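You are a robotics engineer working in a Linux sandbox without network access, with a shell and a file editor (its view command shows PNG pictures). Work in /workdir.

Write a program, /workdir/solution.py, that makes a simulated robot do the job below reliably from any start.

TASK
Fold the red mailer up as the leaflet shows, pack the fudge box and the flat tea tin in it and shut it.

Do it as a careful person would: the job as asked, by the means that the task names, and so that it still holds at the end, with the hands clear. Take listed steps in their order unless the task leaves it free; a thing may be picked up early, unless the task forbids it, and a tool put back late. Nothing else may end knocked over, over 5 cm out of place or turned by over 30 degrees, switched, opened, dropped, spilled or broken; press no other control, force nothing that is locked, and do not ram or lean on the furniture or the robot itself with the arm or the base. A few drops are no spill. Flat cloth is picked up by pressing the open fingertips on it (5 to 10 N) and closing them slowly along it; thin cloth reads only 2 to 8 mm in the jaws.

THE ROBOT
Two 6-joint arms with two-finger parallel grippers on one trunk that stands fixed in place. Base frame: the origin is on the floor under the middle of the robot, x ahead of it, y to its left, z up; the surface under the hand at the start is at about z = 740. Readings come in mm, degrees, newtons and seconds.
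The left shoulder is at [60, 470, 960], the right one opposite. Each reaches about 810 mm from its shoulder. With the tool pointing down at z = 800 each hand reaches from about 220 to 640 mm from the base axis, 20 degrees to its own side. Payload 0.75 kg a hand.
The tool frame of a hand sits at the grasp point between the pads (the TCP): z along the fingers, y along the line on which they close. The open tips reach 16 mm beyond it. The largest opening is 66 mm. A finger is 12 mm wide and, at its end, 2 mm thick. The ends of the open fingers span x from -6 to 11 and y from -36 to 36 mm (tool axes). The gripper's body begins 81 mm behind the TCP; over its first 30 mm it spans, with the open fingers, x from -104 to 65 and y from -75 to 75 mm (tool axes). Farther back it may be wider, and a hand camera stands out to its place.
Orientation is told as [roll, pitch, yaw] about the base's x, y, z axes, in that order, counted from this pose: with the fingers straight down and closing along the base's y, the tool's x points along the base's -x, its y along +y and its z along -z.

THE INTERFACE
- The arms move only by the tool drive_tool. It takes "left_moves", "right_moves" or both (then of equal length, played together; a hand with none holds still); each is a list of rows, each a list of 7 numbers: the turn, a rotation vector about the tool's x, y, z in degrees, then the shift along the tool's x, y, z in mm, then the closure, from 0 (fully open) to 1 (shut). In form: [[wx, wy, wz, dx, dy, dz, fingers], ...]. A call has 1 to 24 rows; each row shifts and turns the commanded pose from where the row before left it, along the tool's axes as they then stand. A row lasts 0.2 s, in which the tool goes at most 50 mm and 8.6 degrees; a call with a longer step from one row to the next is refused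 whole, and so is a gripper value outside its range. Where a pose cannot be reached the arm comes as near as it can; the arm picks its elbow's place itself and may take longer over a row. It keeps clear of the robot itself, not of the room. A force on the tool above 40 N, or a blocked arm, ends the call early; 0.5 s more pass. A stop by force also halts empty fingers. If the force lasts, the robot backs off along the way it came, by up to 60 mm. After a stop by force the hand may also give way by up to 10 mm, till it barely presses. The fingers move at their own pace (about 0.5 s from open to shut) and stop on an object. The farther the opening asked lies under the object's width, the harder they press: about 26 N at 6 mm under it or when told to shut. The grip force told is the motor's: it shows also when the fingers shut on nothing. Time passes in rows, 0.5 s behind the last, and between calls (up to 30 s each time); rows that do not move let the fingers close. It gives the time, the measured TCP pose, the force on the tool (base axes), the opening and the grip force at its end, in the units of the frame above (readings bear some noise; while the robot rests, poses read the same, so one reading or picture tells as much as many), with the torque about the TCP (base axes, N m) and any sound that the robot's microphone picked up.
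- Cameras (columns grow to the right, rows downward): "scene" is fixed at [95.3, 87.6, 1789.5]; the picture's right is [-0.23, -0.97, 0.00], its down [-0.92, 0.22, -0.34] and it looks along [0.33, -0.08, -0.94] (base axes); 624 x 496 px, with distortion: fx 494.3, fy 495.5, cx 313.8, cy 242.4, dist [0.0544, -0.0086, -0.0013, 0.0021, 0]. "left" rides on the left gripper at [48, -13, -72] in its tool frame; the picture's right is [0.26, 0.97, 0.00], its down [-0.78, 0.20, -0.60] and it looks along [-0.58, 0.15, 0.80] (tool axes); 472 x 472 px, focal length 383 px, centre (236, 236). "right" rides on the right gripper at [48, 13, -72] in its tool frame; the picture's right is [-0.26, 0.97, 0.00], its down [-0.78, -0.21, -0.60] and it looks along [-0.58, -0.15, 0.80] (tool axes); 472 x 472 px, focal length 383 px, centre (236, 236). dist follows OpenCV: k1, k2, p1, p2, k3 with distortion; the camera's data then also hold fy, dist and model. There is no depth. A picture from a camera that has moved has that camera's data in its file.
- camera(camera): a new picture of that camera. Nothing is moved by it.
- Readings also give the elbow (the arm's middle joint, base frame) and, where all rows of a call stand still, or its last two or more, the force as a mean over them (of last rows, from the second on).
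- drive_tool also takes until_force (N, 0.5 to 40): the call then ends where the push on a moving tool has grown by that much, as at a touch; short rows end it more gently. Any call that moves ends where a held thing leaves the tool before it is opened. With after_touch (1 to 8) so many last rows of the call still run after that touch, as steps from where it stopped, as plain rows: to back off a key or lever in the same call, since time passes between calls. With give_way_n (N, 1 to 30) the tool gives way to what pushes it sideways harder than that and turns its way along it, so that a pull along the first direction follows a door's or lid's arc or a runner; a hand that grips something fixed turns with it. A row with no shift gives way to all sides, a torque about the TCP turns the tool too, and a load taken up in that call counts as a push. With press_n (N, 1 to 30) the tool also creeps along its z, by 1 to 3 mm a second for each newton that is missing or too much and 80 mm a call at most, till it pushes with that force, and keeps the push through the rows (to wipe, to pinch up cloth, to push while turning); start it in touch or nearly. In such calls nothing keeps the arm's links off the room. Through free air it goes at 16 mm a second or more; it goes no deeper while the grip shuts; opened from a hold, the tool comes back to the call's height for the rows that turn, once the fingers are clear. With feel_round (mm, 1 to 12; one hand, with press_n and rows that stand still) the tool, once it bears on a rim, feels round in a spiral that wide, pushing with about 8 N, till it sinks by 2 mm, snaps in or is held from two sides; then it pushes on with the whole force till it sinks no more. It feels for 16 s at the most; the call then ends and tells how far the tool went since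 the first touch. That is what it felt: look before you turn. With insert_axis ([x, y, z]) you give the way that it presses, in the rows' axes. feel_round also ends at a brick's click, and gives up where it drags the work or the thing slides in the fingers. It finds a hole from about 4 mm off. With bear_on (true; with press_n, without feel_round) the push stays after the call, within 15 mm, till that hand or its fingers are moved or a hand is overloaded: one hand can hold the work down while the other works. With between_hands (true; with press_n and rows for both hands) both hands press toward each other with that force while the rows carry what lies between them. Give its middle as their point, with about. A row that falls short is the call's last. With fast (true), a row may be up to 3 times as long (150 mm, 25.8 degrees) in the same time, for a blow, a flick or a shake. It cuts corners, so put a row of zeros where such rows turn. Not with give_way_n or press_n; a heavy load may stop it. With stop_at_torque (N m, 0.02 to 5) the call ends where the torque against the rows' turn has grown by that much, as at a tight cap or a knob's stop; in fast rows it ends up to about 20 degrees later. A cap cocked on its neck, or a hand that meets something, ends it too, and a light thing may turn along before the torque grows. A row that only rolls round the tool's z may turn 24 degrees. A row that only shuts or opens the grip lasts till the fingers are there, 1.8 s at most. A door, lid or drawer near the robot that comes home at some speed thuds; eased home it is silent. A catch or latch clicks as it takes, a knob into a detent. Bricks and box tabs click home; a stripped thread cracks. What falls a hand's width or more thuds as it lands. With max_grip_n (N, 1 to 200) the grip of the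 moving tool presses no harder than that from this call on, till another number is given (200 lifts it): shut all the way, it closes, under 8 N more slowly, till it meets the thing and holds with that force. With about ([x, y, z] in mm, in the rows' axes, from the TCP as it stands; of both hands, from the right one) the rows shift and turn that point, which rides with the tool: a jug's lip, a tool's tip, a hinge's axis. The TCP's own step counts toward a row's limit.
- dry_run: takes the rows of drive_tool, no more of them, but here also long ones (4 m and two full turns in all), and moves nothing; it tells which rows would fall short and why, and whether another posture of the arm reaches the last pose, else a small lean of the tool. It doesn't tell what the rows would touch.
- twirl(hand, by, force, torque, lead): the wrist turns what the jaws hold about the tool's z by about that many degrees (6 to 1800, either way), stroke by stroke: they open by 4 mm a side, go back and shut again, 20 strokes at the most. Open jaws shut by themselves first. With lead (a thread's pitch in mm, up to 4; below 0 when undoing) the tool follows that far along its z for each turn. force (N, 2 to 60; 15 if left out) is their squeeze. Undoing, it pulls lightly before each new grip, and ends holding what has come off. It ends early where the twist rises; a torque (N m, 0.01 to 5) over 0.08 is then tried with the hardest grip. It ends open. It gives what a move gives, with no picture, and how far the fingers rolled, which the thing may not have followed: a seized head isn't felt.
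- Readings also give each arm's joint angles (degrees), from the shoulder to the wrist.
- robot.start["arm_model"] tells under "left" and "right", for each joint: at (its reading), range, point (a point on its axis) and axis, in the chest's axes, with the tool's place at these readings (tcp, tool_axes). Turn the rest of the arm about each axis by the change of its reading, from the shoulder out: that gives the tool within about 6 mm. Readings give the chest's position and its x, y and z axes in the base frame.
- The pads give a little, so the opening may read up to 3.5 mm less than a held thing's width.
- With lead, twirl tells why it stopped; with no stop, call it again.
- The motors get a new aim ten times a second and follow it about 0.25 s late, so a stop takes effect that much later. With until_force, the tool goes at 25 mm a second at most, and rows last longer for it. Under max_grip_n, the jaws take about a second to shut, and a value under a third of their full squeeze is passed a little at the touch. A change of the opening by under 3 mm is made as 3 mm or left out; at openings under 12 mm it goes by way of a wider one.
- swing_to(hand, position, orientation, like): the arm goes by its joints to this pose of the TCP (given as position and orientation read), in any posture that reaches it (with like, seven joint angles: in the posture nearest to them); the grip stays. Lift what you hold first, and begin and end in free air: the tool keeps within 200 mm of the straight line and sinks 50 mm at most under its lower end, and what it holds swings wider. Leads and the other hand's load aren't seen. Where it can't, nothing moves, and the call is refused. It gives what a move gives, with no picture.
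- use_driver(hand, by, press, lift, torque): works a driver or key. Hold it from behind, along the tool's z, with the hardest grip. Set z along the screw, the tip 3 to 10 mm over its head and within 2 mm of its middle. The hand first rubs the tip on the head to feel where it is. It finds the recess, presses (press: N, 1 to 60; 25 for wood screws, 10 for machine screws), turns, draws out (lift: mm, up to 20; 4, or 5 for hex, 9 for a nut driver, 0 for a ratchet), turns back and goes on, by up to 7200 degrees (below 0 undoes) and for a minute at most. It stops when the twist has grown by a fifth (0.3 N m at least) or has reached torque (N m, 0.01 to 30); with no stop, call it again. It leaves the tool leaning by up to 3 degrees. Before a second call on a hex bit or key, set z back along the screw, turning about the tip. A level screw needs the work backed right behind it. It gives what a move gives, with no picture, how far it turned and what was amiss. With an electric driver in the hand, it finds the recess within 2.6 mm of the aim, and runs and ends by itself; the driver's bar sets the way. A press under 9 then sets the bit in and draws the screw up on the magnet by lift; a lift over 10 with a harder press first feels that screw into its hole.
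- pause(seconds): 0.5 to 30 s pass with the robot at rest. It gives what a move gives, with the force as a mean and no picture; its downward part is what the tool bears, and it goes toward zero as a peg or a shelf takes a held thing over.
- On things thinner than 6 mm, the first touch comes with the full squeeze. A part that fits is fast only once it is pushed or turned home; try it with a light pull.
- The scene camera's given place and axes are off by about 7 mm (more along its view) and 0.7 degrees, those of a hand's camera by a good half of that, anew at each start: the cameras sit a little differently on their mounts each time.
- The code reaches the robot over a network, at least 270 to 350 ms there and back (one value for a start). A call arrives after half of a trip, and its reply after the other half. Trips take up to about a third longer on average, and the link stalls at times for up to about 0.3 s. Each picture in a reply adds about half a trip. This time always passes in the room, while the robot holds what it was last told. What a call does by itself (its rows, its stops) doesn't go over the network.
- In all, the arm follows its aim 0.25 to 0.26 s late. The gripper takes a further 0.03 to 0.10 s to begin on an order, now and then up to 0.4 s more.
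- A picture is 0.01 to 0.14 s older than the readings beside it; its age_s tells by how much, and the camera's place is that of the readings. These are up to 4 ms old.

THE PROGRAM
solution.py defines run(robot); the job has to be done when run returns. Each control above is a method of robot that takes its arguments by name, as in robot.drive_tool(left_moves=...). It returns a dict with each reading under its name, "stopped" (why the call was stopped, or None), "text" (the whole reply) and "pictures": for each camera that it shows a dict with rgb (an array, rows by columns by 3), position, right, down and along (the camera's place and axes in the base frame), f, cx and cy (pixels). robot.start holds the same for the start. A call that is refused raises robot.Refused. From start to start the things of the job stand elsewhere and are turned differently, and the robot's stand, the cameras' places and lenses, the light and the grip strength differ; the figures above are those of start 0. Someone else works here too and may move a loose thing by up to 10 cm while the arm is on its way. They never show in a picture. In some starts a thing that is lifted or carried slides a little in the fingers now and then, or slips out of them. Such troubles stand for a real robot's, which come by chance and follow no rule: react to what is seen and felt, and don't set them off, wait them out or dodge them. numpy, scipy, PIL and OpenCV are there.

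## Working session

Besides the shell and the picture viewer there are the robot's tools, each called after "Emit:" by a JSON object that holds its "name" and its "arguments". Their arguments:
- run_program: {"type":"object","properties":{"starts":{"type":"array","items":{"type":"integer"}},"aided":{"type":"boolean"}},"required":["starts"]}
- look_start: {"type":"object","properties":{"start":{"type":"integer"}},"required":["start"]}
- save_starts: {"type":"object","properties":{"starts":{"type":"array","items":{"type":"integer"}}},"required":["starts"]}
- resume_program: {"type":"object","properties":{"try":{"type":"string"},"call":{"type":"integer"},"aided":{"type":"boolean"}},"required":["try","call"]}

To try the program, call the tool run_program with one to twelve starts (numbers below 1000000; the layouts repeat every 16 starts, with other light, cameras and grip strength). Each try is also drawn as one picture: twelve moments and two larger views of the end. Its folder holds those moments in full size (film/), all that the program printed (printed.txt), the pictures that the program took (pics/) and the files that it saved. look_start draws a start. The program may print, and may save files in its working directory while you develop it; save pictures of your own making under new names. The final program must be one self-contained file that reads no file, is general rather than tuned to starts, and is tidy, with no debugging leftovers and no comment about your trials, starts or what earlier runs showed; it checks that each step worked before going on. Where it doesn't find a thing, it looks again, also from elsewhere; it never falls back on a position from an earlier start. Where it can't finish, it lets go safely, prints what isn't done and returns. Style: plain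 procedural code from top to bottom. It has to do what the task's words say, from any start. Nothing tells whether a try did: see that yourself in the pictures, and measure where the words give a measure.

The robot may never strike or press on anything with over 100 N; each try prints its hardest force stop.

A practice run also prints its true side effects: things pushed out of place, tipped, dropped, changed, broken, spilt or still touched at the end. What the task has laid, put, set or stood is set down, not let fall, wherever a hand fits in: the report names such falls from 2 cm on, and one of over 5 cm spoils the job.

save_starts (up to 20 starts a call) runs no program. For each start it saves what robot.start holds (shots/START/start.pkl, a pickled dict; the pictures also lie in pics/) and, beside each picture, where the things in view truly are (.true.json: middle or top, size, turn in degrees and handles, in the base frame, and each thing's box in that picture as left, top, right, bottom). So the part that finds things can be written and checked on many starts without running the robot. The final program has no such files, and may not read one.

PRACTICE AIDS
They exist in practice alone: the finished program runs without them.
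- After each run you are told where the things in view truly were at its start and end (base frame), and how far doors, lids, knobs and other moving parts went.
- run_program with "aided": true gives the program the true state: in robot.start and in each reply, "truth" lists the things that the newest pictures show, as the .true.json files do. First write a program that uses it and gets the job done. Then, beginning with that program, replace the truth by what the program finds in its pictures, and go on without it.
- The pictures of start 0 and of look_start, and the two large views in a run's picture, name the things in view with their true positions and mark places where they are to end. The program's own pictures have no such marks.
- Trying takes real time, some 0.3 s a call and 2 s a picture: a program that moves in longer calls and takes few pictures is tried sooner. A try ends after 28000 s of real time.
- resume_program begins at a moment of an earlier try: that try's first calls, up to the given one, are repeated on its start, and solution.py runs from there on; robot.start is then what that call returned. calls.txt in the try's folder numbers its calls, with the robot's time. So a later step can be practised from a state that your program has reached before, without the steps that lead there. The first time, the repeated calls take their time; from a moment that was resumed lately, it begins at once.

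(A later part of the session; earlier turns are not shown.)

```bash
cd /workdir; cat src/65_items.py src/70_pack.py
```

```text
# ---------------------------------------------------------------- finding the items

SIZES = {"fudge box": (100, 52, 17), "flat tea tin": (90, 54, 17)}
BOTTOMS = {"fudge box": CARD, "flat tea tin": CARD + 17}  # how high each lies in the mailer
WOOD, RED = (175, 135, 85), (95, 28, 24)


def shades(rgb):
    """Colours in a form to which the light only adds."""
    red, green, blue = np.moveaxis(np.log(np.float32(rgb) + 15), -1, 0)
    return np.stack([2 * (red - green), 3 * (blue - green), green], -1)


def item_look(name, u, v, ground):
    """The shades of an item's top, and of the ground around it, at places along and across it."""
    def within(length, width, middle=0):
        return (np.abs(u) < length / 2) & (np.abs(v - middle) < width / 2)

    rgb = np.full((*u.shape, 3), ground)
    if name == "fudge box":
        layers = [(within(100, 52), (210, 190, 155)), (within(93, 45), (125, 92, 62)), (within(89, 41), (210, 190, 155)),
                  (within(78, 7, 7) | within(44, 5, -11), (172, 146, 114))]
    else:
        layers = [(within(90, 54), (55, 120, 58)), (np.hypot(u / 36.5, v / 20) < 1, (205, 200, 178))]
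    for area, colour in layers:
        rgb[area] = colour
    return shades(rgb)


def detail(image, weight, cell):
    """An image without the slow changes that light and shadow make."""
    def blur(a):
        return cv2.blur(np.float32(a), (int(30 / cell) | 1,) * 2, borderType=cv2.BORDER_CONSTANT)

    return np.float32((image - blur(image * weight[..., None]) / (blur(weight)[..., None] + 1e-6)) * weight[..., None])


def match_item(picture, name, middle, reach, top, ground=WOOD, margin=8):
    """How like an item, with its top level at the height `top`, the best place within `reach` of `middle` is; and that place."""
    image, free = shades(picture["rgb"]), np.ones(picture["rgb"].shape[:2], np.float32)
    if picture["name"] in SIDE:
        free[STATE[picture["name"]]["fingers"]] = 0

    def seen(points):
        pixels = project(picture, np.insert(points, 2, top, axis=-1)).astype(np.float32)
        return [cv2.remap(each, pixels[..., 0], pixels[..., 1], cv2.INTER_LINEAR) for each in (image, free)]

    def grid(x, y, cell):
        return np.stack(np.meshgrid(np.arange(-x, x + 1, cell), np.arange(-y, y + 1, cell)), -1)

    def likeness(place):
        there, weight = seen(places @ rot_z(place[2])[:2, :2].T + place[:2])
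        a, b = detail(there, weight, 1.0), detail(wanted, weight, 1.0)
        return (a * b).sum() / np.sqrt((a * a).sum() * (b * b).sum() + 1e-9) * min(1, 2 * weight.mean())

    points = grid(reach[0] + 58, reach[1] + 58, 2.0) + middle[:2]
    view, found = detail(*seen(points), 2.0), []
    for yaw in range(0, 360, 8):
        u, v = np.moveaxis(grid(58, 58, 1.0) @ rot_z(yaw)[:2, :2], -1, 0)
        template = gaussian_filter(item_look(name, u, v, ground), (1, 1, 0))[::2, ::2]
        template = detail(template, np.ones(template.shape[:2]), 2.0)
        _, score, _, (column, row) = cv2.minMaxLoc(cv2.matchTemplate(view, template, cv2.TM_CCOEFF_NORMED))
        found.append((score, *points[row + 29, column + 29], yaw))
    places = grid(SIZES[name][0] // 2 + margin, SIZES[name][1] // 2 + margin, 1.0)
    wanted = gaussian_filter(item_look(name, places[..., 0], places[..., 1], ground), (1, 1, 0))
    starts = [np.add(place[1:], [0, 0, half]) for place in sorted(found)[-3:] for half in (0, 180)]
    best = min((minimize(lambda place: -likeness(place), start, method="Nelder-Mead",
                         options=dict(initial_simplex=start + 3 * np.eye(4, 3), xatol=0.2, fatol=1)) for start in starts),
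               key=lambda result: result.fun)
    return -best.fun, best.x


def find_item(picture, name, middle=(400, 0), reach=(260, 620), least=0.56):
    """The place and turn of an item on the table, or None."""
    likeness, place = match_item(picture, name, middle, reach, TABLE + SIZES[name][2])
    return place if likeness > least else None


def is_packed(robot, name):
    """Whether an item is seen to lie uppermost in the mailer, between its walls."""
    for camera in ("scene", *SIDE):
        picture = look(robot, camera)
        found = {each: match_item(picture, each, STATE["box"], (50, 50), TABLE + BOTTOMS[each] + SIZES[each][2], RED, 3)
                 for each in SIZES}
        likeness, place = found[name]
        if likeness > 0.64 and likeness == max(each[0] for each in found.values()):
            half = np.abs(rot_z(place[2] - STATE["box"][2])[:2, :2]) @ SIZES[name][:2] / 2
            return np.all(np.abs(to_box([*place[:2], TABLE])[:2]) + half < [83, 54])
    return False


# ---------------------------------------------------------------- packing

GRIP_HEIGHT = 6.0
ASIDE = 385.0


def item_grip(hand, place, bottom=0.0, gap=None, slant=0.0):
    """The jaws across the width of an item that lies at (x, y, turn) in the room; the tool leans along its length."""
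    axes = rot_z(place[2]) @ rot_x(slant) @ rot_z(-STATE["box"][2]) @ leaning(hand, 12, 0, 180)
    point = [*place[:2], TABLE + bottom + GRIP_HEIGHT] + rot_z(place[2]) @ own(hand, [4, 0, 0])
    return station(point, axes, gap=gap)


def ease(hand, goal):
    """How far, in mm or degrees, a hand at a station stays from the robot's platform and the ends of its joints."""
    p = goal["point"] - goal["axes"] @ goal["at"]
    q, corners = inverse(hand, p, goal["axes"]), p + HAND_CORNERS @ goal["axes"].T
    if q is None:
        return -np.inf
    return min(np.maximum(corners[:, 0] - 180, corners[:, 2] - 833).min(), (q - LIMITS[:, 0]).min(), (LIMITS[:, 1] - q).min())


def best_grip(hand, place):
    """Of the ways to take an item, one that is easy and needs little turning on the way to the mailer."""
    grips = [(item_grip(hand, place + [0, 0, half], gap=66.0, slant=slant),
              abs(slant) / 2 + abs(wrap(place[2] + half - TRAY_PLACE[2])) / 40) for half in (0, 180) for slant in (0, 12, -12)]
    return max(grips, key=lambda grip: min(ease(hand, grip[0]), 12) - grip[1])[0]


def holds(hand, name):
    return STATE[hand]["gap"] == 0 and abs(opening(hand) - SIZES[name][1] + 1) < 3.5


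def locate_item(robot, name):
    return search(robot, name, lambda picture: find_item(picture, name))


def look_closer(robot, hand, name, place, within):
    """The place of an item as the hand's camera sees it, if that is near where the hand went for it."""
    seen = find_item(look(robot, hand), name, place, (40, 40), 0.48)
    if seen is None or np.linalg.norm(seen[:2] - place[:2]) > within or abs(wrap(seen[2] - place[2], 180)) > within:
        raise Failed(f"the {name} is no longer where it was")
    return seen


def pick(robot, hand, name, place):
    """Looks at an item from close by, takes it and gives the station of the grip."""
    grip = best_grip(hand, place)
    travel(robot, hand, shifted(dict(grip, point=grip["point"] + 55 * grip["axes"][:, 0]), 120 * UP))
    place = look_closer(robot, hand, name, place, 25)
    grip = best_grip(hand, place)
    move(robot, {hand: [shifted(grip, 70 * UP), shifted(grip, 30 * UP)]}, step=15, swing=8)
    say("above", hand)
    look_closer(robot, hand, name, place, 12)
    aim = dict(grip, point=grip["point"] - 0.8 * lag(hand) * [1, 1, 0])
    move(robot, {hand: [shifted(aim, 15 * UP), aim]}, step=5)
    say("around", hand)
    if lag(hand)[2] > 6:
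        raise Failed(f"a finger has come down on the {name}")
    squeeze(robot, hand, 0.0)
    say(f"grip {opening(hand)}", hand)
    if not holds(hand, name):
        raise Failed(f"the {hand} hand has missed the {name}")
    return dict(grip, gap=0.0)


def set_down(robot, hand, goal):
    move(robot, {hand: [shifted(goal, 8 * UP), dict(goal, push=-2 * UP)]}, step=10, carrying=True)
    squeeze(robot, hand, 66.0)
    move(robot, {hand: [shifted(goal, gap=66.0), shifted(goal, 70 * UP, gap=66.0)]}, step=12, rest=0)


def in_the_way(name, place):
    return abs(place[1]) - np.abs([sin(place[2]), cos(place[2])]) @ SIZES[name][:2] / 2 < 285


def move_aside(robot, name):
    """Takes an item out to the side, just over the table, if it lies where the hands will work."""
    place = locate_item(robot, name)
    if not in_the_way(name, place):
        return True
    hand = "left" if place[1] > 0 else "right"
    grip = pick(robot, hand, name, place)
    point = np.array([np.clip(grip["point"][0], 330, 440), SIDE[hand] * ASIDE, grip["point"][2]])
    swing = heading(point - shoulder(hand)) - heading(grip["point"] - shoulder(hand))
    move(robot, {hand: [shifted(grip, 8 * UP)]}, rest=0, carrying=True)
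    set_down(robot, hand, dict(grip, point=point, axes=rot_z(swing) @ grip["axes"]))
    say("aside", hand)
    return not in_the_way(name, locate_item(robot, name))


def hold_tray(robot, hand):
    """Presses on a side wall's top, with the edge of the fingertips aslant so that it cannot wedge in a crease."""
    hold_down(robot, hand, [88, 0, 61.5], (40, -4, 220), [-2, 0, -12], [70, -25, 60])
    say("hold", hand)
    check_hold(robot, hand)


def put_in(robot, hand, name):
    """Comes in over the front wall and sets the item down.

    The hand's body presses the lid back; it leans away until it is below the tuck flap's crease, where it would catch."""
    bottom = BOTTOMS[name]
    goal = shifted(item_grip(hand, STATE["box"], bottom), [0, 1.5, 0])
    front = shifted(goal, [0, -45, 84 - bottom])
    move(robot, {hand: [shifted(front, own(hand, [170, 0, 6])), front]}, step=20, swing=8, carrying=True)
    say("front", hand)
    STATE["folds"]["lid"] = -30.0
    leant = dict(goal, axes=turn(along_box([7, 0, 0])) @ goal["axes"])
    move(robot, {hand: [shifted(leant, [0, y, z - bottom]) for y, z in ((-25, 73), (-4, 71))]}, step=8, carrying=True)
    say("over", hand)
    move(robot, {hand: [shifted(leant, [0, -3, 38 - bottom]), shifted(goal, 9 * UP)]}, step=7, swing=3, carrying=True)
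    say("low", hand)
    move(robot, {hand: [dict(goal, push=-3 * UP)]}, step=3, carrying=True)
    say("down", hand)
    low_enough = lag(hand)[2] < 13
    if low_enough:
        squeeze(robot, hand, SIZES[name][1] + 6)
        say("open", hand)
    move(robot, {hand: [shifted(goal), shifted(goal, [0, 0, 68 - bottom]), front]}, step=8, rest=0)
    STATE["folds"]["lid"] = -4.0
    if not low_enough:
        raise Failed(f"the {name} does not go down into the mailer")


def pack(robot, name):
    place_tray(robot)
    if is_packed(robot, name):
        return True
    place = locate_item(robot, name)
    if np.all(np.abs(to_box([*place[:2], TABLE])[:2]) < [120, 85]):
        raise Failed(f"the {name} lies askew in the mailer or against it")
    hand = "left" if place[1] > 0 else "right"
    hold_tray(robot, OTHER[hand])
    grip = pick(robot, hand, name, place)
    move(robot, {hand: [shifted(grip, 90 * UP)]}, step=12, rest=0, carrying=True)
    put_in(robot, hand, name)
    lift_off(robot, [OTHER[hand]])
    watch(robot, SIDE)
    return is_packed(robot, name)
```

```bash
cd /workdir; cat src/80_lid.py src/90_run.py dev/harness.py dev/e.py dev/full.py dev/b.sh
```

```text
# ---------------------------------------------------------------- the lid

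FROM_THE_SIDE = [0, 0, 0, -90, -50, 50]


def tuck_grip(hand, angle, lid=0.0, gap=None):
    """The jaws on the tuck flap's end, coming from the side."""
    pivot, way, _ = crease("tuck", {"back": 90, "lid": lid, "tuck": angle})
    inward = own(hand, [-1, 0, 0])
    return spot(pivot + own(hand, [52, 0, 0]) + 24 * way, tool(inward * cos(12) - way * sin(12), -way), gap=gap)


def grip_tuck(robot, hand):
    grip = tuck_grip(hand, STATE["folds"]["tuck"], STATE["folds"]["lid"], 36.0)
    travel(robot, hand, shifted(grip, back=70), FROM_THE_SIDE)
    move(robot, {hand: [grip]}, step=8)
    squeeze(robot, hand, 0.0)
    say(f"grip {opening(hand)}", hand)
    check_grip(hand, "tuck flap")


def crease_tuck(robot, hand, top=112.0):
    """Bends the tuck flap over, so that it springs back to about half way."""
    folds = STATE["folds"]
    grip_tuck(robot, hand)
    move(robot, {hand: [tuck_grip(hand, a) for a in np.linspace(folds["tuck"], top, 13)[1:]]}, swing=7, rest=2)
    say("tuck", hand)
    folds.update(tuck=56.0, lid=-2.0)
    grip = tuck_grip(hand, 66, gap=24.0)
    move(robot, {hand: [tuck_grip(hand, a) for a in np.linspace(top, 66, 5)[1:]] + [grip]}, swing=7, rest=2)
    move(robot, {hand: [shifted(grip, back=70)]}, step=10, rest=0)
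    say("free", hand)


def reopen_lid(robot, hand):
    """Bends a lid that hangs forward back by its tuck flap, so that it springs to about upright."""
    folds = STATE["folds"]
    hold_tray(robot, OTHER[hand])
    grip_tuck(robot, hand)
    way = np.r_[np.linspace(folds["lid"], -32, 15)[1:], np.linspace(-32, 0, 6)[1:]]
    move(robot, {hand: [tuck_grip(hand, folds["tuck"], lid) for lid in way]}, step=6, swing=5, rest=0)
    say("opened", hand)
    folds["lid"] = 2.0
    grip = tuck_grip(hand, folds["tuck"], gap=24.0)
    move(robot, {hand: [grip]}, rest=2)
    move(robot, {hand: [shifted(grip, back=70)]}, step=10, rest=0)
    lift_off(robot, [OTHER[hand]])
    watch(robot, SIDE, "lid", "tuck")


def wing_grip(hand, angle, gap=None):
    pivot, out, _ = crease(f"{hand} wing", {"back": 90, f"{hand} wing": angle})
    return spot([*pivot[:2], 114] + 20 * out, leaning(hand, 62, -angle, -angle), gap=gap)


def crease_wing(robot, hand, top=88.0):
    """Twists a wing in the jaws, which breaks its crease without pushing the mailer about."""
    name = f"{hand} wing"
    grip = wing_grip(hand, STATE["folds"][name], 36.0)
    travel(robot, hand, shifted(grip, back=70), FROM_THE_SIDE)
    move(robot, {hand: [grip]}, step=8)
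    squeeze(robot, hand, 0.0)
    say(f"grip {opening(hand)}", hand)
    check_grip(hand, name)
    move(robot, {hand: [wing_grip(hand, a) for a in np.linspace(STATE["folds"][name], top, 13)[1:]]}, swing=5, rest=2)
    say("wing", hand)
    STATE["folds"][name] = 44.0
    grip = wing_grip(hand, 45, 24.0)
    move(robot, {hand: [wing_grip(hand, a) for a in np.linspace(top, 45, 7)[1:]] + [grip]}, swing=5, rest=2)
    move(robot, {hand: [shifted(grip, back=55)]}, step=8, rest=0)


# Rows of a wing's angle, the tool's lean at it and the opening.
WING_WAY = [(10, 54, 12, 24), (65, 54, 6, 36), (100, 54, 0, 36), (135, 54, 0, 32),
            (150, 54, 0, 20), (164, 54, 0, 11)]


def at_wing(hand, angle, force=0.0):
    """The front fingertip on the outside of a wing, low down, where it has little hold on the lid."""
    _, out, face = crease(f"{hand} wing", {"back": 90, f"{hand} wing": angle})
    *lean, gap = lean_at(WING_WAY, angle)
    axes = leaning(hand, *lean, 0)
    clear = CARD / 2 + np.abs(along_box(face) @ axes) @ [5, 1.5 * (angle < 90), 0]
    point = own(hand, [77.3, 52, 87]) + 27 * out - clear * face
    return spot(point, axes, finger_tip(axes, [0, -1, 0], gap), gap, force * face)


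def pinch_wing(robot, hand):
    """Pushes a wing round and pinches it against the lid, so that it springs back to about square."""
    name = f"{hand} wing"
    start = at_wing(hand, 10)
    move(robot, {hand: [shifted(start, back=70), start]}, step=10, swing=8, rest=0)
    STATE["folds"][name] = 161.0
    move(robot, {hand: [at_wing(hand, a, np.interp(a, [30, 65, 110], [0, 3, 2])) for a in np.linspace(10, 135, 16)[1:]]}, step=7)
    move(robot, {hand: [at_wing(hand, 150), at_wing(hand, 164)]}, step=4, rest=2)
    say(f"pinch {opening(hand)}", hand)
    back = [at_wing(hand, a) for a in (135, 115, 100)]
    STATE["folds"][name] = 88.0
    move(robot, {hand: back + [shifted(back[-1], own(hand, [14, 0, 0])), shifted(back[-1], own(hand, [14, 0, 0]), 80)]},
         step=10, rest=0)


def fold_flaps(robot, hand):
    """Folds the lid's wing at one end, and the tuck flap if that is still straight."""
    folds, name = STATE["folds"], f"{hand} wing"
    place_tray(robot)
    hold_tray(robot, OTHER[hand])
    if folds["tuck"] < 42:
        crease_tuck(robot, hand)
    if folds[name] < 30:
        crease_wing(robot, hand)
    else:
        travel(robot, hand, shifted(at_wing(hand, 10), back=70), FROM_THE_SIDE)
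    if folds[name] < 82:
        pinch_wing(robot, hand)
    lift_off(robot, [OTHER[hand]])
    watch(robot, SIDE, "tuck", name)
    return folds["tuck"] >= 42 and folds[name] >= 82


# Rows of the lid's angle, the tuck flap's angle and the tool's lean to the front.
SHUTTING_WAY = [(0, 38, -10), (2, 62, -12), (10, 84, -12), (24, 98, -6), (38, 110, 0), (48, 117, 5), (56, 118, 9),
                (63, 115, 11), (69, 110, 12)]


def over_lid(hand, lid, lean):
    turned = rot_x(lean) @ rot_y(END[hand] * np.interp(lid, [0, 50], [26, 10]))
    return tool(turned @ -UP, turned @ own(hand, [-1, 0, 0]))


def round_corner(hand, lid, tuck, lean):
    """The front fingertip on the tuck flap and, across the crease from it, the back one on the lid."""
    folds = {"back": 90, "lid": lid, "tuck": tuck}
    (pivot, way, face), lid_face = crease("tuck", folds), crease("lid", folds)[2]
    axes, front = over_lid(hand, lid, lean), 26 * way - face * CARD / 2
    gap = (front @ lid_face + CARD / 2) / (-lid_face @ [0, cos(lean), sin(lean)]) + np.interp(lid, [2, 24], [14, 0])
    return spot(pivot + own(hand, [14, 0, 0]) + front, axes, finger_tip(axes, [0, -1, 0], gap), gap,
                [0, np.interp(lid, [24, 48, 60, 69], [0, 4, 4, 1]), -np.interp(lid, [10, 30, 56, 69], [3, 6, 6, 3])])


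def on_lid(hand, lid, radius, force):
    """The back one of the wide open fingers on the lid; the front one passes outside the front wall."""
    pivot, way, face = crease("lid", {"back": 90, "lid": lid})
    axes = over_lid(hand, lid, 12)
    point = pivot + own(hand, [14, 0, 0]) + radius * way - face * CARD / 2
    return spot(point, axes, finger_tip(axes, [0, 1, 0], 64), 64.0, force * face)


def shut_lid(robot, hand):
    """Brings the lid down with the tuck flap bent in, so that the flap slips in behind the front wall."""
    folds = STATE["folds"]
    if folds["lid"] > 15:
        reopen_lid(robot, hand)
    place_tray(robot)
    hold_tray(robot, OTHER[hand])
    route = [round_corner(hand, *row) for row in SHUTTING_WAY]
    travel(robot, hand, shifted(route[0], 30 * UP))
    for row, goal in zip(SHUTTING_WAY, route):
        folds.update(lid=row[0], tuck=row[1])
        move(robot, {hand: [goal]}, step=4)
        say(f"shut {row} {goal['gap']:.0f} {opening(hand)}", hand, goal["at"])
    for row in ((69, 55, 3), (80, 60, 4), (90, 64, 6)):
        folds.update(lid=row[0], tuck=90.0)
        goal = on_lid(hand, *row)
        move(robot, {hand: [goal]}, step=3)
        say(f"press {row}", hand, goal["at"])
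    lift_off(robot, [hand], 110)
    lift_off(robot, [OTHER[hand]])
    watch(robot, SIDE, "lid", "tuck")
    return folds["lid"] > 84


# ---------------------------------------------------------------- the job

def withdraw(robot, hand):
    """Lets go of whatever a hand is at and takes it up and away; an item is set down at the side first."""
    limit_grip(robot, hand)
    if any(holds(hand, name) for name in SIZES):
        goal = item_grip(hand, np.array([380, SIDE[hand] * ASIDE, TRAY_PLACE[2]]))
        move(robot, {hand: [dict(here(hand), point=true_point(hand) * [1, 1, 0] + (TABLE + 95) * UP)]}, step=10, rest=0)
        move(robot, {hand: [shifted(goal, 90 * UP)]}, step=15, rest=0)
        set_down(robot, hand, goal)
    elif true_point(hand)[2] < TABLE + 230:
        gripping = 1.0 < opening(hand) < 60 and STATE[hand]["gap"] < opening(hand)
        goal = dict(here(hand), gap=min(opening(hand) + 12, 66) if gripping else None)
        move(robot, {hand: [goal, shifted(goal, 30 * UP, 70)]}, step=8, rest=0)
    go_aloft(robot, hand)


def see_to(robot, what, step, *details):
    """Does a step, which tells whether it has worked; after trouble the hands draw back and all is looked at afresh."""
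    trouble = None
    for _ in range(5):
        try:
            if trouble:
                for hand in SIDE:
                    withdraw(robot, hand)
                watch(robot, SIDE, *FOLDS)
            trouble = None
            if step(robot, *details):
                say("DONE " + what)
                return
        except Failed as failure:
            trouble = str(failure)
        print(f"Not yet done: {what}" + (f", since {trouble}." if trouble else "."))
        say(f"AGAIN {what} {trouble}")
    raise Failed(f"{what} has not worked")


def clear_way(robot):
    """Sees that no item lies where the hands will work, and measures the mailer anew."""
    clear = all([move_aside(robot, name) for name in SIZES])
    watch(robot, SIDE)
    return clear


CLEARING = [("clearing room round the mailer", clear_way)]
STEPS = (CLEARING + [(f"standing the {wall} wall up", raise_wall, wall) for wall in ("front", "back")]
         + [(f"folding the {hand} ears in", fold_ears, hand) for hand in ("right", "left")]
         + CLEARING + [(f"rolling the {hand} side wall in", roll_side, hand) for hand in ("right", "left")]
         + [(f"packing the {name}", pack, name) for name in SIZES]
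         + [(f"folding the lid's {hand} flaps", fold_flaps, hand) for hand in ("right", "left")]
         + [("shutting the lid", shut_lid, "left")])


def run(robot):
    to_do = list(STEPS)
    try:
        take_arms(robot)
        calibrate(robot)
        while to_do:
            see_to(robot, *to_do[0])
            to_do.pop(0)
        print("The mailer is folded, packed and shut.")
    except (Failed, robot.Refused) as failure:
        print(f"Giving up: {failure}. Not done: " + "; ".join(step[0] for step in to_do) + ".")
        for hand in SIDE:
            try:
                if "aim" in STATE[hand]:
                    withdraw(robot, hand)
            except (Failed, robot.Refused) as failure:
                print(f"The {hand} hand could not draw back: {failure}.")


import pickle, os, traceback
np.set_printoptions(linewidth=220, suppress=True, precision=1)
DEV = dict(n=0, truth=None, log=[], parts={})
SHORT = {'front wall':'F','back wall':'B','lid':'LID','tuck flap':'TUCK'}
for _s in ('left','right'):
    for _a,_b in (('front ear','fe'),('back ear','be'),('outer wall','out'),('wall top','top'),('inner wall','in'),('lid wing','wing')): SHORT[_s+' '+_a]=_s[0].upper()+_b
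def note_(*a):
    line=' '.join(map(str,a)); open('log.txt','a').write(line+'\n')
    if not DEV.get('quiet'): print(line)
class Spy:
    def __init__(s, r): s.r=r; s.start=r.start; s.Refused=r.Refused; DEV['truth']=r.start.get('truth')
    def __getattr__(s, name):
        def call(**k):
            r=getattr(s.r,name)(**k); DEV['n']+=1
            if r.get('truth') is not None: DEV['truth']=r['truth']; angles()
            if r.get('stopped'): note_('   !!',DEV['n'],r['stopped'][:150])
            odd={a:b for a,b in r.items() if not a.startswith(('left','right','chest')) and a not in('stopped','text','clock','truth','pictures','taken')}
            odd.pop('stops so far',0); odd={a:b for a,b in odd.items() if not a.startswith('stopped')}
            if odd: note_('   ##',DEV['n'],odd)
            return r
        return call
def angles():
    t=DEV['truth'] or []; o={SHORT[a['name'][11:]]:a['now'] for a in t if 'now' in a}
    for side,S in (('left','L'),('right','R')):
        w=[a for a in t if a['name'][11:]==side+' inner wall']
        if w and S+'top' not in o and S+'out' in o and w[0].get('handles'):
            w=w[0]; d=np.array(w['handles'][0])-w['pivot']; out=np.cross(UP,w['axis']); tot=np.degrees(np.arctan2(d[2],d@out))%360
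            o[S+'top']=wrap(tot-o[S+'out']-o[S+'in'])
    DEV['parts'].update(o)
    m=[(a['centre'],a['yaw'],a['tilt']) for a in t if a['name']=='red mailer']
    return ' '.join(f'{k}={v:.0f}' for k,v in sorted(o.items()) if abs(v)>=2 and not (k[1:] in ('in','out','top','be','fe') and DEV.get('terse') and abs(v-90)<7))+(' box %.0f %.0f %.0f yaw %.0f tilt %.0f'%(*m[0][0],m[0][1],m[0][2]) if m else '')
def say(tag='',hands=(),at=TIP):
    s=''
    for h in ([hands] if isinstance(hands,str) else hands):
        p,ax=wanted_pose(h); s+=f' {h[0]}:{to_box(true_point(h,at))} e{(true_point(h,at)-p-ax@at)@rot_z(STATE["box"][2])} F{np.round(force_on(h)@rot_z(STATE["box"][2]))}'
    line=f'[{DEV["n"]} {STATE["reply"].get("clock",0):.0f}s] {tag}{s} | {angles()}'
    open('log.txt','a').write(line+'\n'); pickle.dump((STATE,DEV['n'],DEV['truth'],DEV['parts']),open(f'{DEV["n"]}.ck','wb'))
    if not DEV.get('quiet'): print(line)
def snap(robot,cam,name):
    p=look(robot,cam); cv2.imwrite(f'{name}.png',p['rgb'][...,::-1]); pickle.dump((p,DEV['truth'],{k:v for k,v in STATE.items()}),open(name+'.pic','wb')); return p
def checkpoint(name):
    print('CHECKPOINT',name,'call',DEV['n'],'clock',STATE['reply'].get('clock')); pickle.dump((STATE,DEV['n'],DEV['truth'],DEV['parts']),open(name+'.ck','wb'))
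def restore(path):
    s,DEV['n'],DEV['truth'],*p=pickle.load(open('/workdir/runs/'+path+'.ck','rb')); STATE.update(s); DEV['parts'].update(*p); STATE['folds']=defaultdict(float,STATE.get('folds',{}))
_run=run
def run(robot):
    try: main(Spy(robot))
    except Failed as e: print('FAILED',e)
    except Exception: print(traceback.format_exc()[-900:])
def bx(v): return rot_z(STATE['box'][2])@np.array(v,float)
def stn(p,ax,**k):
    if 'push' in k: k['push']=bx(k['push'])
    return station(to_room(p),ax,**k)
def goto(robot,h,p,ax,gap=0.0,at=TIP):
    swing_joints(robot,{h:[inverse(h,to_room(p)-ax@at,ax,STATE[h]['want'])]},gap=gap)
def hyst(robot,h):
    q0=STATE[h]['want'].copy(); out=[]
    for w in [1,.6,.2,-.2,-.5,-.8,-1.1,-1.4,-1.8,-1.2,-.6,0,.5,.8,1.1,1.4,1.8,-1,1,-1]:
        STATE[h]['way']=np.full(6,float(w)); send(robot,{h:[(*aim_for(h),1.0)]*2}); print(w,np.round((true_joints(h)-q0)/FRICTION,1))
    STATE[h]['way']=-np.ones(6)
PIV={'front wall':(0,-51.5),'back wall':(0,51.5),'left outer wall':(-88,0),'right outer wall':(88,0)}
def tbox():
    t=DEV['truth'] or []; m=[a for a in t if a['name']=='red mailer']
    if not m: return None
    A=[(0,0)];B=[m[0]['centre'][:2]]
    for a in t:
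        if a['name'][11:] in PIV: A.append(PIV[a['name'][11:]]); B.append(a['pivot'][:2])
    A=np.array(A,float);B=np.array(B,float)
    return fit(lambda b:(A@rot_z(b[2])[:2,:2].T+b[:2]-B).ravel(),[*m[0]['centre'][:2],m[0]['yaw']],[5,5,.5],[1],3)
def track():
    b=tbox()
    if b is None: return
    if 'gauge' not in STATE: STATE['gauge']=STATE['box']-b
    STATE['box']=b+STATE['gauge']
LONG={'F':'front','B':'back','LID':'lid','TUCK':'tuck'}
for _s in ('left','right'):
    for _a,_b in (('front ear','fe'),('back ear','be'),('outer','out'),('top','top'),('inner','in'),('wing','wing')): LONG[_s[0].upper()+_b]=_s+' '+_a
def seen(robot,**k):
    """truth stands in for vision; k = expected (for dry runs)"""
    angles(); track(); STATE['folds'].update({LONG[a]:b for a,b in DEV['parts'].items()})

def tpos(h,at=TIP):
    b=tbox()
    return to_box(true_point(h,at),b+STATE['gauge']) if b is not None else None
def stepwise(robot,routes,tag='',**k):
    for i in range(max(map(len,routes.values()))):
        move(robot,{h:[r[i]] for h,r in routes.items()},rest=0,**k)
        s=''
        for h in SIDE:
            at=routes[h][i]['at'] if h in routes else TIP; p,ax=wanted_pose(h)
            s+=f' {h[0]}:{tpos(h,at)} e{(true_point(h,at)-p-ax@at)@rot_z(STATE["box"][2])} F{np.round(force_on(h)@rot_z(STATE["box"][2]))}'
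        print(f'{tag}{i}{s} | {angles()}')

def true_item(name):
    t=[a for a in DEV['truth'] if a['name'].startswith(name)]
    if t: DEV['item'+name]=(t[0]['centre'],t[0]['yaw'],t[0]['tilt'])
    c,yaw,tilt=DEV['item'+name]; b=STATE['box']-STATE['gauge']
    return np.r_[to_room(to_box(c,b))[:2],yaw+STATE['gauge'][2]]
def items_said():
    b=STATE['box']-STATE['gauge']
    note_('   items',[(a['name'][:5],to_box(a['centre'],b).round(),round(wrap(a['yaw']-b[2],180)),a['tilt']) for a in DEV['truth'] if a['name'][0]=='f'])



DEBUG={}
def say_fit(**k): DEBUG.update(k)
def say_plain(*a): note_('   ..',*a)
_look,_measure,_match_item=look,measure,match_item
def look(robot,c):
    p=_look(robot,c); p['truth']=DEV['truth']; return p
def keep(pics,tag,extra=None,**more):
    """pictures with the truth that goes with them"""
    import copy
    tr={}; DEV['fresh']={}
    for p in pics:
        DEV['truth']=p.get('truth'); old=dict(DEV['parts']); DEV['parts'].clear(); angles(); DEV['fresh'].update(DEV['parts']); DEV['parts'].update({**old,**DEV['fresh']})
        for a in DEV['truth'] or []: tr[a['name']]=a
    DEV['truth']=list(tr.values()); angles()
    pickle.dump(dict(pics=[dict({k:v for k,v in p.items() if k not in ('red','arm','card','truth')},rgb=cv2.imencode('.png',p['rgb'])[1]) for p in pics],truth=DEV['truth'],parts=dict(DEV['parts']),fresh=DEV['fresh'],tbox=tbox(),state=copy.deepcopy(STATE),tag=tag,extra=extra,**more),open(f'v{DEV["n"]:03d}.set','wb'))
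def measure(pics,box,folds,names):
    keep(pics,'survey',names); b,f,a=_measure(pics,box,folds,names); t=tbox(); s=f'   ~~ {DEV["n"]} agree {a:.2f} box {b} '
    if t is not None:
        STATE.setdefault('gauge',b-t); s+=f'err {wrap(b-t-STATE["gauge"])} '
    s+=' '.join(f'{k}={f[LONG[k]]:.0f}'+(f'({DEV["fresh"][k]:.0f})' if k in DEV['fresh'] else '') for k in LONG if (LONG[k] in names and len(names)<9) or (abs(f[LONG[k]]-DEV['fresh'][k])>5 if k in DEV['fresh'] else abs(f[LONG[k]]-folds.get(LONG[k],0))>6))
    note_(s); return b,f,a
def match_item(p,name,middle,reach,top,*more):
    keep([p],'item',name,args=(middle,reach,top,*more)); sc,x=_match_item(p,name,middle,reach,top,*more)
    t=[a for a in DEV['truth'] if a['name']==name]
    note_(f'   ** {DEV["n"]} {name[:5]} {p["name"]} top {top} {sc:.2f} {x}',*([t[0]['centre'],t[0]['yaw']] if t else [])); return sc,x
def main(robot):
    DEV['terse']=1
    restore('063_start32/402'); h='left'; names=side_parts(h)
    lift_side(robot,h); check_hold(robot,'right',*names)
    if STATE['folds'][names[0]]>25:
        pinch_side(robot,h); press_top(robot,h)
def main(robot):
    DEV['quiet']=1
    _run(robot)
#!/bin/bash
cd /workdir; cat src/*.py dev/harness.py "$@" > solution.py; python3 -m py_compile solution.py && echo built
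```

```bash
cd /workdir; ls runs | tail -5; cat dev/p64.py; echo; sed -n '/\[402/,$p' runs/063_start32/log.txt | head -60 | cut -c1-260; echo; cat runs/064*/log.txt | cut -c1-260
```

```text
063_start42
063_start43
063_start45
063_start47
064_start32
exec(open('dev/p53.py').read().split('# core')[0])
sub('src/60_rolls.py','zip(np.linspace(8, 83, 10), np.linspace(46, 52, 10))','zip(np.linspace(2, 83, 11), np.linspace(46, 52, 11))')
sub('src/60_rolls.py','own(hand, [50, 0, -4])','own(hand, [50, 0, 0])')
sub('src/60_rolls.py','''    move(robot, {hand: [shifted(route[0], own(hand, [50, 0, 0])), shifted(route[0])] + route[1:]}, step=7)
''','''    move(robot, {hand: [shifted(route[0], own(hand, [50, 0, 0])), shifted(route[0])]}, step=7, rest=0)
    say("under", hand, route[0]["at"])
    move(robot, {hand: route[1:4]}, step=7, rest=0)
    say("lifting", hand, route[0]["at"])
    move(robot, {hand: route[4:]}, step=7)
''')
sub('src/70_pack.py','''    move(robot, {hand: [shifted(goal, [0, -25, 70 - bottom]), shifted(goal, [0, 0, 68 - bottom])]}, step=8, carrying=True)
    say("over", hand)
    move(robot, {hand: [shifted(goal, 12 * UP)]}, step=7, carrying=True)
''','''    leant = dict(goal, axes=turn(along_box([7, 0, 0])) @ goal["axes"])
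    move(robot, {hand: [shifted(leant, [0, y, z - bottom]) for y, z in ((-25, 73), (-4, 71))]}, step=8, carrying=True)
    say("over", hand)
    move(robot, {hand: [shifted(leant, [0, -3, 38 - bottom]), shifted(goal, 9 * UP)]}, step=7, swing=3, carrying=True)
''')
sub('src/70_pack.py','''    """Comes in over the front wall, so that the hand's body presses the lid back, and sets the item down."""''','''    """Comes in over the front wall and sets the item down.

    The hand's body presses the lid back; it leans away until it is below the tuck flap's crease, where it would catch."""''')

[402 1111s] seen | B=89 F=90 Lbe=85 Lfe=88 Rbe=89 Rin=84 Rout=90 Rtop=95 box 380 -7 742 yaw -92 tilt 0
[407 1133s] lifted l:[-83.7 -14.5  69.8] e[-0.5 -4.9 -5. ] F[-3. -2.  1.] | B=89 F=90 Lbe=85 Lfe=88 Lin=52 Rbe=89 Rin=85 Rout=90 Rtop=95 box 380 -7 742 yaw -92 tilt 0
   ~~ 413 agree 0.90 box [381.   -0.9 -90.4] err [ 0.9 -0.7  0.7] Lout=-0(0) Ltop=24 Lin=26
[413 1149s] AGAIN rolling the left side wall in the left side wall has not come up | B=89 F=90 Lbe=85 Lfe=88 Rbe=89 Rin=85 Rout=90 Rtop=95 box 380 -7 742 yaw -92 tilt 0
   ~~ 423 agree 0.92 box [380.8   0.  -90.7] err [0.8 0.6 0.5] Ltop=24(-0) Lin=27(52)
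[427 1192s] hold r:[ 42.1 -54.   36.7] e[ 0.1 -2.5 -4.8] F[-4.  2. 12.] | B=89 F=90 Lbe=85 Lfe=88 Rbe=89 Rfe=89 Rin=85 Rout=90 Rtop=95 box 379 -7 742 yaw -92 tilt 0
   ~~ 429 agree 0.91 box [379.6  -0.7 -90.6] err [ 0.6 -0.1  0.6] 
[434 1214s] lifted l:[-83.4 -13.3  70. ] e[-0.1 -3.6 -4.8] F[-2. -2.  2.] | B=89 F=90 Lbe=85 Lfe=88 Lin=53 Rbe=89 Rin=85 Rout=90 Rtop=94 box 379 -8 742 yaw -92 tilt 0
   ~~ 440 agree 0.88 box [378.7  -2.1 -90.8] err [ 0.8 -0.5  0.5] Lout=-0(0) Ltop=24 Lin=27
[440 1229s] AGAIN rolling the left side wall in the left side wall has not come up | B=89 F=90 Lbe=85 Lfe=88 Rbe=89 Rin=85 Rout=90 Rtop=94 box 378 -8 742 yaw -92 tilt 0
   ~~ 450 agree 0.91 box [376.6  -2.8 -90.4] err [ 0.8  0.6 -0.1] Ltop=24(-0) Lin=28(53)
[454 1272s] hold r:[ 40.9 -53.2  35.4] e[-1.1 -1.7 -6.1] F[-5.  3. 15.] | B=89 F=90 Lbe=85 Lfe=88 Rbe=89 Rfe=89 Rin=85 Rout=90 Rtop=94 box 375 -10 742 yaw -92 tilt 0
   ~~ 456 agree 0.89 box [375.9  -3.6 -90.5] err [ 0.7 -0.2  0.7] 
[461 1295s] lifted l:[-83.1 -15.2  70.2] e[ 0.1 -5.6 -4.6] F[-2. -2.  1.] | B=89 F=90 Lbe=85 Lfe=88 Lin=54 Rbe=89 Rin=85 Rout=90 Rtop=94 box 375 -11 742 yaw -92 tilt 0
   ~~ 467 agree 0.86 box [374.7  -5.7 -90.6] err [ 0.8 -0.8  0.6] Lout=5(0) Ltop=22 Lin=22
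[467 1310s] AGAIN rolling the left side wall in the left side wall has not come up | B=89 F=90 Lbe=85 Lfe=88 Rbe=89 Rin=85 Rout=90 Rtop=94 box 374 -11 742 yaw -92 tilt 0
   ~~ 477 agree 0.85 box [371.2 -12.2 -90.1] err [0.6 0.4 0.1] Ltop=22(-0) Lin=24(54)
[481 1354s] hold r:[ 40.2 -52.5  33.7] e[-1.8 -1.  -7.8] F[-4.  2. 16.] | B=89 F=90 Lbe=85 Lfe=88 Rbe=89 Rfe=89 Rin=85 Rout=90 Rtop=95 box 370 -19 742 yaw -91 tilt 0
   ~~ 483 agree 0.86 box [370.9 -12.6 -89.9] err [ 0.7 -0.3  0.4] 
[488 1376s] lifted l:[-83.9 -12.3  69.9] e[-0.6 -2.7 -4.9] F[-1. -2.  1.] | B=89 F=90 Lbe=85 Lfe=88 Lin=55 Rbe=89 Rin=85 Rout=90 Rtop=94 box 370 -19 742 yaw -91 tilt 0
   ~~ 494 agree 0.87 box [369.9 -14.3 -90.1] err [ 0.8 -0.7  0.2] Lout=6(0) Ltop=22 Lin=21
[494 1391s] AGAIN rolling the left side wall in the left side wall has not come up | B=89 F=90 Lbe=85 Lfe=88 Rbe=89 Rin=85 Rout=90 Rtop=94 box 369 -20 742 yaw -91 tilt 0
   ~~ 504 agree 0.90 box [369.4 -15.1 -89.5] err [0.6 0.3 0.6] Ltop=27(-0) Lin=27(55)
[508 1435s] hold r:[ 38.9 -52.2  32.2] e[-3.1 -0.7 -9.3] F[-1.  2. 18.] | B=89 F=90 Lbe=85 Lfe=88 Rbe=89 Rfe=89 Rin=84 Rout=90 Rtop=95 box 369 -20 742 yaw -90 tilt 0
   ~~ 510 agree 0.92 box [369.2 -14.  -88.6] err [ 0.8 -0.4  0.6] 
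[515 1456s] lifted l:[-84.2 -12.7  69.7] e[-0.9 -3.1 -5.2] F[-2. -2.  1.] | B=89 F=90 Lbe=85 Lfe=88 Lin=56 Rbe=89 Rin=85 Rout=90 Rtop=95 box 368 -21 742 yaw -90 tilt 0
   ~~ 521 agree 0.86 box [368.4 -15.3 -88.9] err [ 1.  -0.8  0.4] Lout=7(0) Ltop=21 Lin=21
[521 1472s] AGAIN rolling the left side wall in the left side wall has not come up | B=89 F=90 Lbe=85 Lfe=88 Rbe=89 Rin=85 Rout=90 Rtop=95 box 368 -21 742 yaw -90 tilt 0

[406 1128s] under l:[-161.8  -10.7   13.1] e[-1.4 -0.7 -2.6] F[-2. -1.  2.] | B=89 F=90 Lin=61 Ltop=3 box 380 -7 742 yaw -92 tilt 0
[407 1130s] lifting l:[-148.   -10.4   44.8] e[-0.3 -0.4  0.2] F[-2. -0. -2.] | B=89 F=90 Lin=83 Lout=9 Ltop=7 box 380 -7 742 yaw -92 tilt 0
[408 1134s] lifted l:[-82.4 -14.2  70. ] e[ 0.8 -4.6 -4.8] F[-2. -3.  0.] | B=89 F=90 Lin=52 box 380 -7 742 yaw -92 tilt 0
   ~~ 415 agree 0.90 box [381.   -0.9 -90.4] err [ 1.  -0.7  0.8] Lout=-0(0) Ltop=24 Lin=26
```

```bash
cd /workdir; for d in runs/063_start* runs/060_start*; do echo $d; grep -E "\] (prised|seen|lifted)|~~.*(Lout|Rout)=" $d/log.txt | sed -E 's/(r|l):\[.*\] \|/|/; s/ box .*yaw.*//; s/box \[[^]]*\] err \[[^]]*\]//' | grep -vE "out=(8|9)[0-9]\(" | sed -E 's/(B|F|Lbe|Lfe|Rbe|Rfe|LID|TUCK)=[-0-9]+(\([-0-9]+\))? ?//g' | cut -c1-120 | head -8; done 2>&1 | head -150
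```

```text
runs/063_start32
[329 909s] prised | Rin=59 Rout=20 Rtop=17
   ~~ 334 agree 0.86  Rout=5(3) Rtop=17 Rin=18
[334 918s] seen | Rout=3
[339 940s] lifted | Rin=40 Rout=88 Rtop=13
   ~~ 345 agree 0.87  Rout=42(43) Rtop=34 Rin=5
[397 1103s] prised | Lin=48 Rin=84 Rout=90 Rtop=95
   ~~ 402 agree 0.87  Lout=5(0) Ltop=19 Lin=20
[402 1111s] seen | Rin=84 Rout=90 Rtop=95
runs/063_start36
[285 838s] prised | Rin=59 Rout=25 Rtop=10
   ~~ 290 agree 0.81  Rout=5(6) Rtop=15 Rin=17
[290 847s] seen | Rout=6
[295 870s] lifted | Rin=38 Rout=90 Rtop=4
   ~~ 301 agree 0.84  Rout=44(44) Rtop=30 Rin=2
[353 1034s] prised | Lin=18 Rin=84 Rout=90 Rtop=95
   ~~ 358 agree 0.91  Lout=0(0) Ltop=6 Lin=9
[358 1042s] seen | Rin=84 Rout=90 Rtop=95
runs/063_start38
[267 769s] prised | Rin=62 Rout=21 Rtop=12
   ~~ 272 agree 0.84  Rout=5(4) Rtop=15 Rin=16
[272 778s] seen | Rout=4
[277 800s] lifted | Rin=38 Rout=90 Rtop=6
   ~~ 283 agree 0.84  Rout=43(44) Rtop=32 Rin=3
[325 927s] prised | Lin=56 Lout=28 Ltop=10 Rin=84 Rout=90 Rtop=95
   ~~ 330 agree 0.88  Lout=5(7) Ltop=17 Lin=16
[330 935s] seen | Lout=7 Rin=84 Rout=90 Rtop=95
runs/063_start39
[326 893s] prised | Rin=51 Rout=29 Rtop=12
   ~~ 331 agree 0.88  Rout=5(8) Rtop=18 Rin=17
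[331 901s] seen | Rout=8
[336 923s] lifted | Rin=34 Rout=90 Rtop=7
   ~~ 342 agree 0.87  Rout=44(44) Rtop=31 Rin=2
[384 1048s] prised | Lin=55 Lout=30 Ltop=9 Rin=84 Rout=90 Rtop=95
   ~~ 389 agree 0.91  Lout=5(9) Ltop=18 Lin=17
[389 1056s] seen | Lout=9 Rin=84 Rout=90 Rtop=95
runs/063_start40
[267 748s] prised | Rin=17 Rout=28 Rtop=42
   ~~ 272 agree 0.85  Rout=5(8) Rtop=18 Rin=17
[272 756s] seen | Rout=8
[277 777s] lifted | Rin=12 Rout=87 Rtop=31
   ~~ 283 agree 0.83  Rout=42(43) Rtop=31 Rin=2
[326 901s] prised | Lin=59 Lout=26 Ltop=10 Rin=84 Rout=90 Rtop=95
   ~~ 331 agree 0.90  Lout=5(6) Ltop=16 Lin=16
[331 909s] seen | Lout=6 Rin=84 Rout=90 Rtop=95
runs/063_start41
[276 787s] prised | Rin=55 Rout=27 Rtop=12
   ~~ 281 agree 0.81  Rout=5(7) Rtop=17 Rin=17
[281 796s] seen | Rout=7
[286 818s] lifted | Rin=36 Rout=90 Rtop=8
   ~~ 292 agree 0.82  Rout=44(45) Rtop=31 Rin=2
[334 944s] prised | Lin=58 Lout=26 Ltop=10 Rin=84 Rout=90 Rtop=95
   ~~ 339 agree 0.90  Lout=5(6) Ltop=16 Lin=16
[339 953s] seen | Lout=6 Rin=84 Rout=90 Rtop=95
runs/063_start42
[351 1025s] prised | Rin=53 Rout=28 Rtop=12
   ~~ 356 agree 0.87  Rout=5(7) Rtop=16 Rin=17
[356 1034s] seen | Rout=7
[361 1056s] lifted | Rin=35 Rout=90 Rtop=8
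   ~~ 367 agree 0.87  Rout=43(44) Rtop=30 Rin=2
[410 1187s] prised | Lin=54 Lout=27 Ltop=12 Rin=84 Rout=90 Rtop=95
   ~~ 415 agree 0.90  Lout=5(6) Ltop=16 Lin=17
[415 1195s] seen | Lout=6 Rin=84 Rout=90 Rtop=95
runs/063_start43
[304 865s] prised | Rin=37
   ~~ 309 agree 0.88  Rout=4(1) Rtop=14 Rin=16
[309 874s] seen | 
[314 895s] lifted | Rin=45 Rout=88 Rtop=6
   ~~ 320 agree 0.86  Rout=42(43) Rtop=33 Rin=5
[363 1024s] prised | Lin=72 Lout=17 Ltop=9 Rin=84 Rout=90 Rtop=95
   ~~ 368 agree 0.89  Lout=5(2) Ltop=15 Lin=17
[368 1032s] seen | Rin=84 Rout=90 Rtop=95
runs/063_start45
[253 733s] prised | Rin=15
   ~~ 258 agree 0.85  Rout=0(0) Rtop=6 Rin=7
[258 741s] seen | 
[264 762s] prised | Rin=62 Rout=25 Rtop=12
   ~~ 269 agree 0.87  Rout=5(6) Rtop=17 Rin=18
[269 770s] seen | Rout=6
[274 792s] lifted | Rin=39 Rout=88 Rtop=7
   ~~ 280 agree 0.86  Rout=43(44) Rtop=32 Rin=3
runs/063_start47
[308 832s] prised | Rin=50 Rout=29 Rtop=13
   ~~ 313 agree 0.85  Rout=5(8) Rtop=17 Rin=17
[313 841s] seen | Rout=8
[318 862s] lifted | Rin=33 Rout=90 Rtop=10
   ~~ 324 agree 0.83  Rout=44(45) Rtop=30 Rin=2
[366 986s] prised | Lin=54 Lout=30 Ltop=9 Rin=84 Rout=90 Rtop=95
   ~~ 371 agree 0.90  Lout=5(9) Ltop=18 Lin=17
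[371 994s] seen | Lout=9 Rin=84 Rout=90 Rtop=95
runs/060_start16
[365 1001s] prised | Rin=53 Rout=28 Rtop=12
   ~~ 370 agree 0.86  Rout=5(8) Rtop=18 Rin=18
[370 1010s] seen | Rout=8
[375 1031s] lifted | Rin=37 Rout=90 Rtop=7
   ~~ 381 agree 0.83  Rout=43(44) Rtop=31 Rin=2
[423 1160s] prised | Lin=58 Lout=28 Ltop=9 Rin=84 Rout=90 Rtop=95
   ~~ 428 agree 0.89  Lout=5(7) Ltop=18 Lin=17
[428 1168s] seen | Lout=7 Rin=84 Rout=90 Rtop=95
runs/060_start17
[307 902s] prised | Rin=18 Rout=27 Rtop=43
   ~~ 312 agree 0.89  Rout=5(7) Rtop=17 Rin=16
[312 910s] seen | Rout=7
[317 932s] lifted | Rin=12 Rout=87 Rtop=31
   ~~ 323 agree 0.88  Rout=42(42) Rtop=31 Rin=2
[366 1058s] prised | Lin=65 Lout=24 Ltop=9 Rin=86 Rout=90 Rtop=93
   ~~ 371 agree 0.92  Lout=5(6) Ltop=17 Lin=17
[371 1066s] seen | Lout=6 Rin=86 Rout=90 Rtop=93
runs/060_start18
[289 824s] prised | Rin=51 Rout=29 Rtop=13
   ~~ 294 agree 0.85  Rout=5(8) Rtop=19 Rin=17
[294 833s] seen | Rout=8
[299 854s] lifted | Rin=33 Rout=90 Rtop=10
   ~~ 305 agree 0.86  Rout=45(45) Rtop=30 Rin=2
[349 984s] prised | Lin=53 Lout=28 Ltop=12 Rin=86 Rout=90 Rtop=94
   ~~ 354 agree 0.88  Lout=5(7) Ltop=18 Lin=17
[354 992s] seen | Lout=7 Rin=86 Rout=90 Rtop=94
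runs/060_start19
[300 860s] prised | Rin=16 Rout=28 Rtop=46
   ~~ 305 agree 0.87  Rout=5(8) Rtop=19 Rin=18
[305 868s] seen | Rout=8
[310 890s] lifted | Rin=11 Rout=89 Rtop=33
   ~~ 316 agree 0.89  Rout=44(44) Rtop=31 Rin=2
[359 1015s] prised | Lin=61 Lout=26 Ltop=10 Rin=84 Rout=90 Rtop=95
   ~~ 364 agree 0.90  Lout=5(6) Ltop=16 Lin=17
[364 1023s] seen | Lout=6 Rin=84 Rout=90 Rtop=95
runs/060_start21
[272 782s] prised | Rin=68 Rout=18 Rtop=10
   ~~ 277 agree 0.86  Rout=4(2) Rtop=15 Rin=17
[277 790s] seen | Rout=2
[282 812s] lifted | Rin=42 Rout=90 Rtop=5
   ~~ 288 agree 0.85  Rout=43(44) Rtop=33 Rin=5
[330 934s] prised | Lin=70 Lout=18 Ltop=10 Rin=91 Rout=90 Rtop=88
   ~~ 335 agree 0.90  Lout=5(2) Ltop=15 Lin=16
[335 942s] seen | Lout=2 Rin=91 Rout=90 Rtop=88
runs/060_start26
[309 886s] prised | Rin=66 Rout=20 Rtop=10
   ~~ 314 agree 0.90  Rout=4(4) Rtop=15 Rin=17
[314 895s] seen | Rout=4
[319 916s] lifted | Rin=41 Rout=90 Rtop=4
   ~~ 325 agree 0.89  Rout=43(45) Rtop=32 Rin=4
[377 1076s] prised | Lin=61 Lout=26 Ltop=9 Rin=84 Rout=90 Rtop=95
   ~~ 382 agree 0.93  Lout=5(7) Ltop=18 Lin=17
[382 1084s] seen | Lout=7 Rin=85 Rout=90 Rtop=95
runs/060_start28
[301 843s] prised | Rin=41 Rout=31 Rtop=17
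   ~~ 306 agree 0.87  Rout=5(9) Rtop=19 Rin=18
[306 852s] seen | Rout=9
[311 873s] lifted | Rin=29 Rout=90 Rtop=13
   ~~ 317 agree 0.87  Rout=44(44) Rtop=29 Rin=1
```

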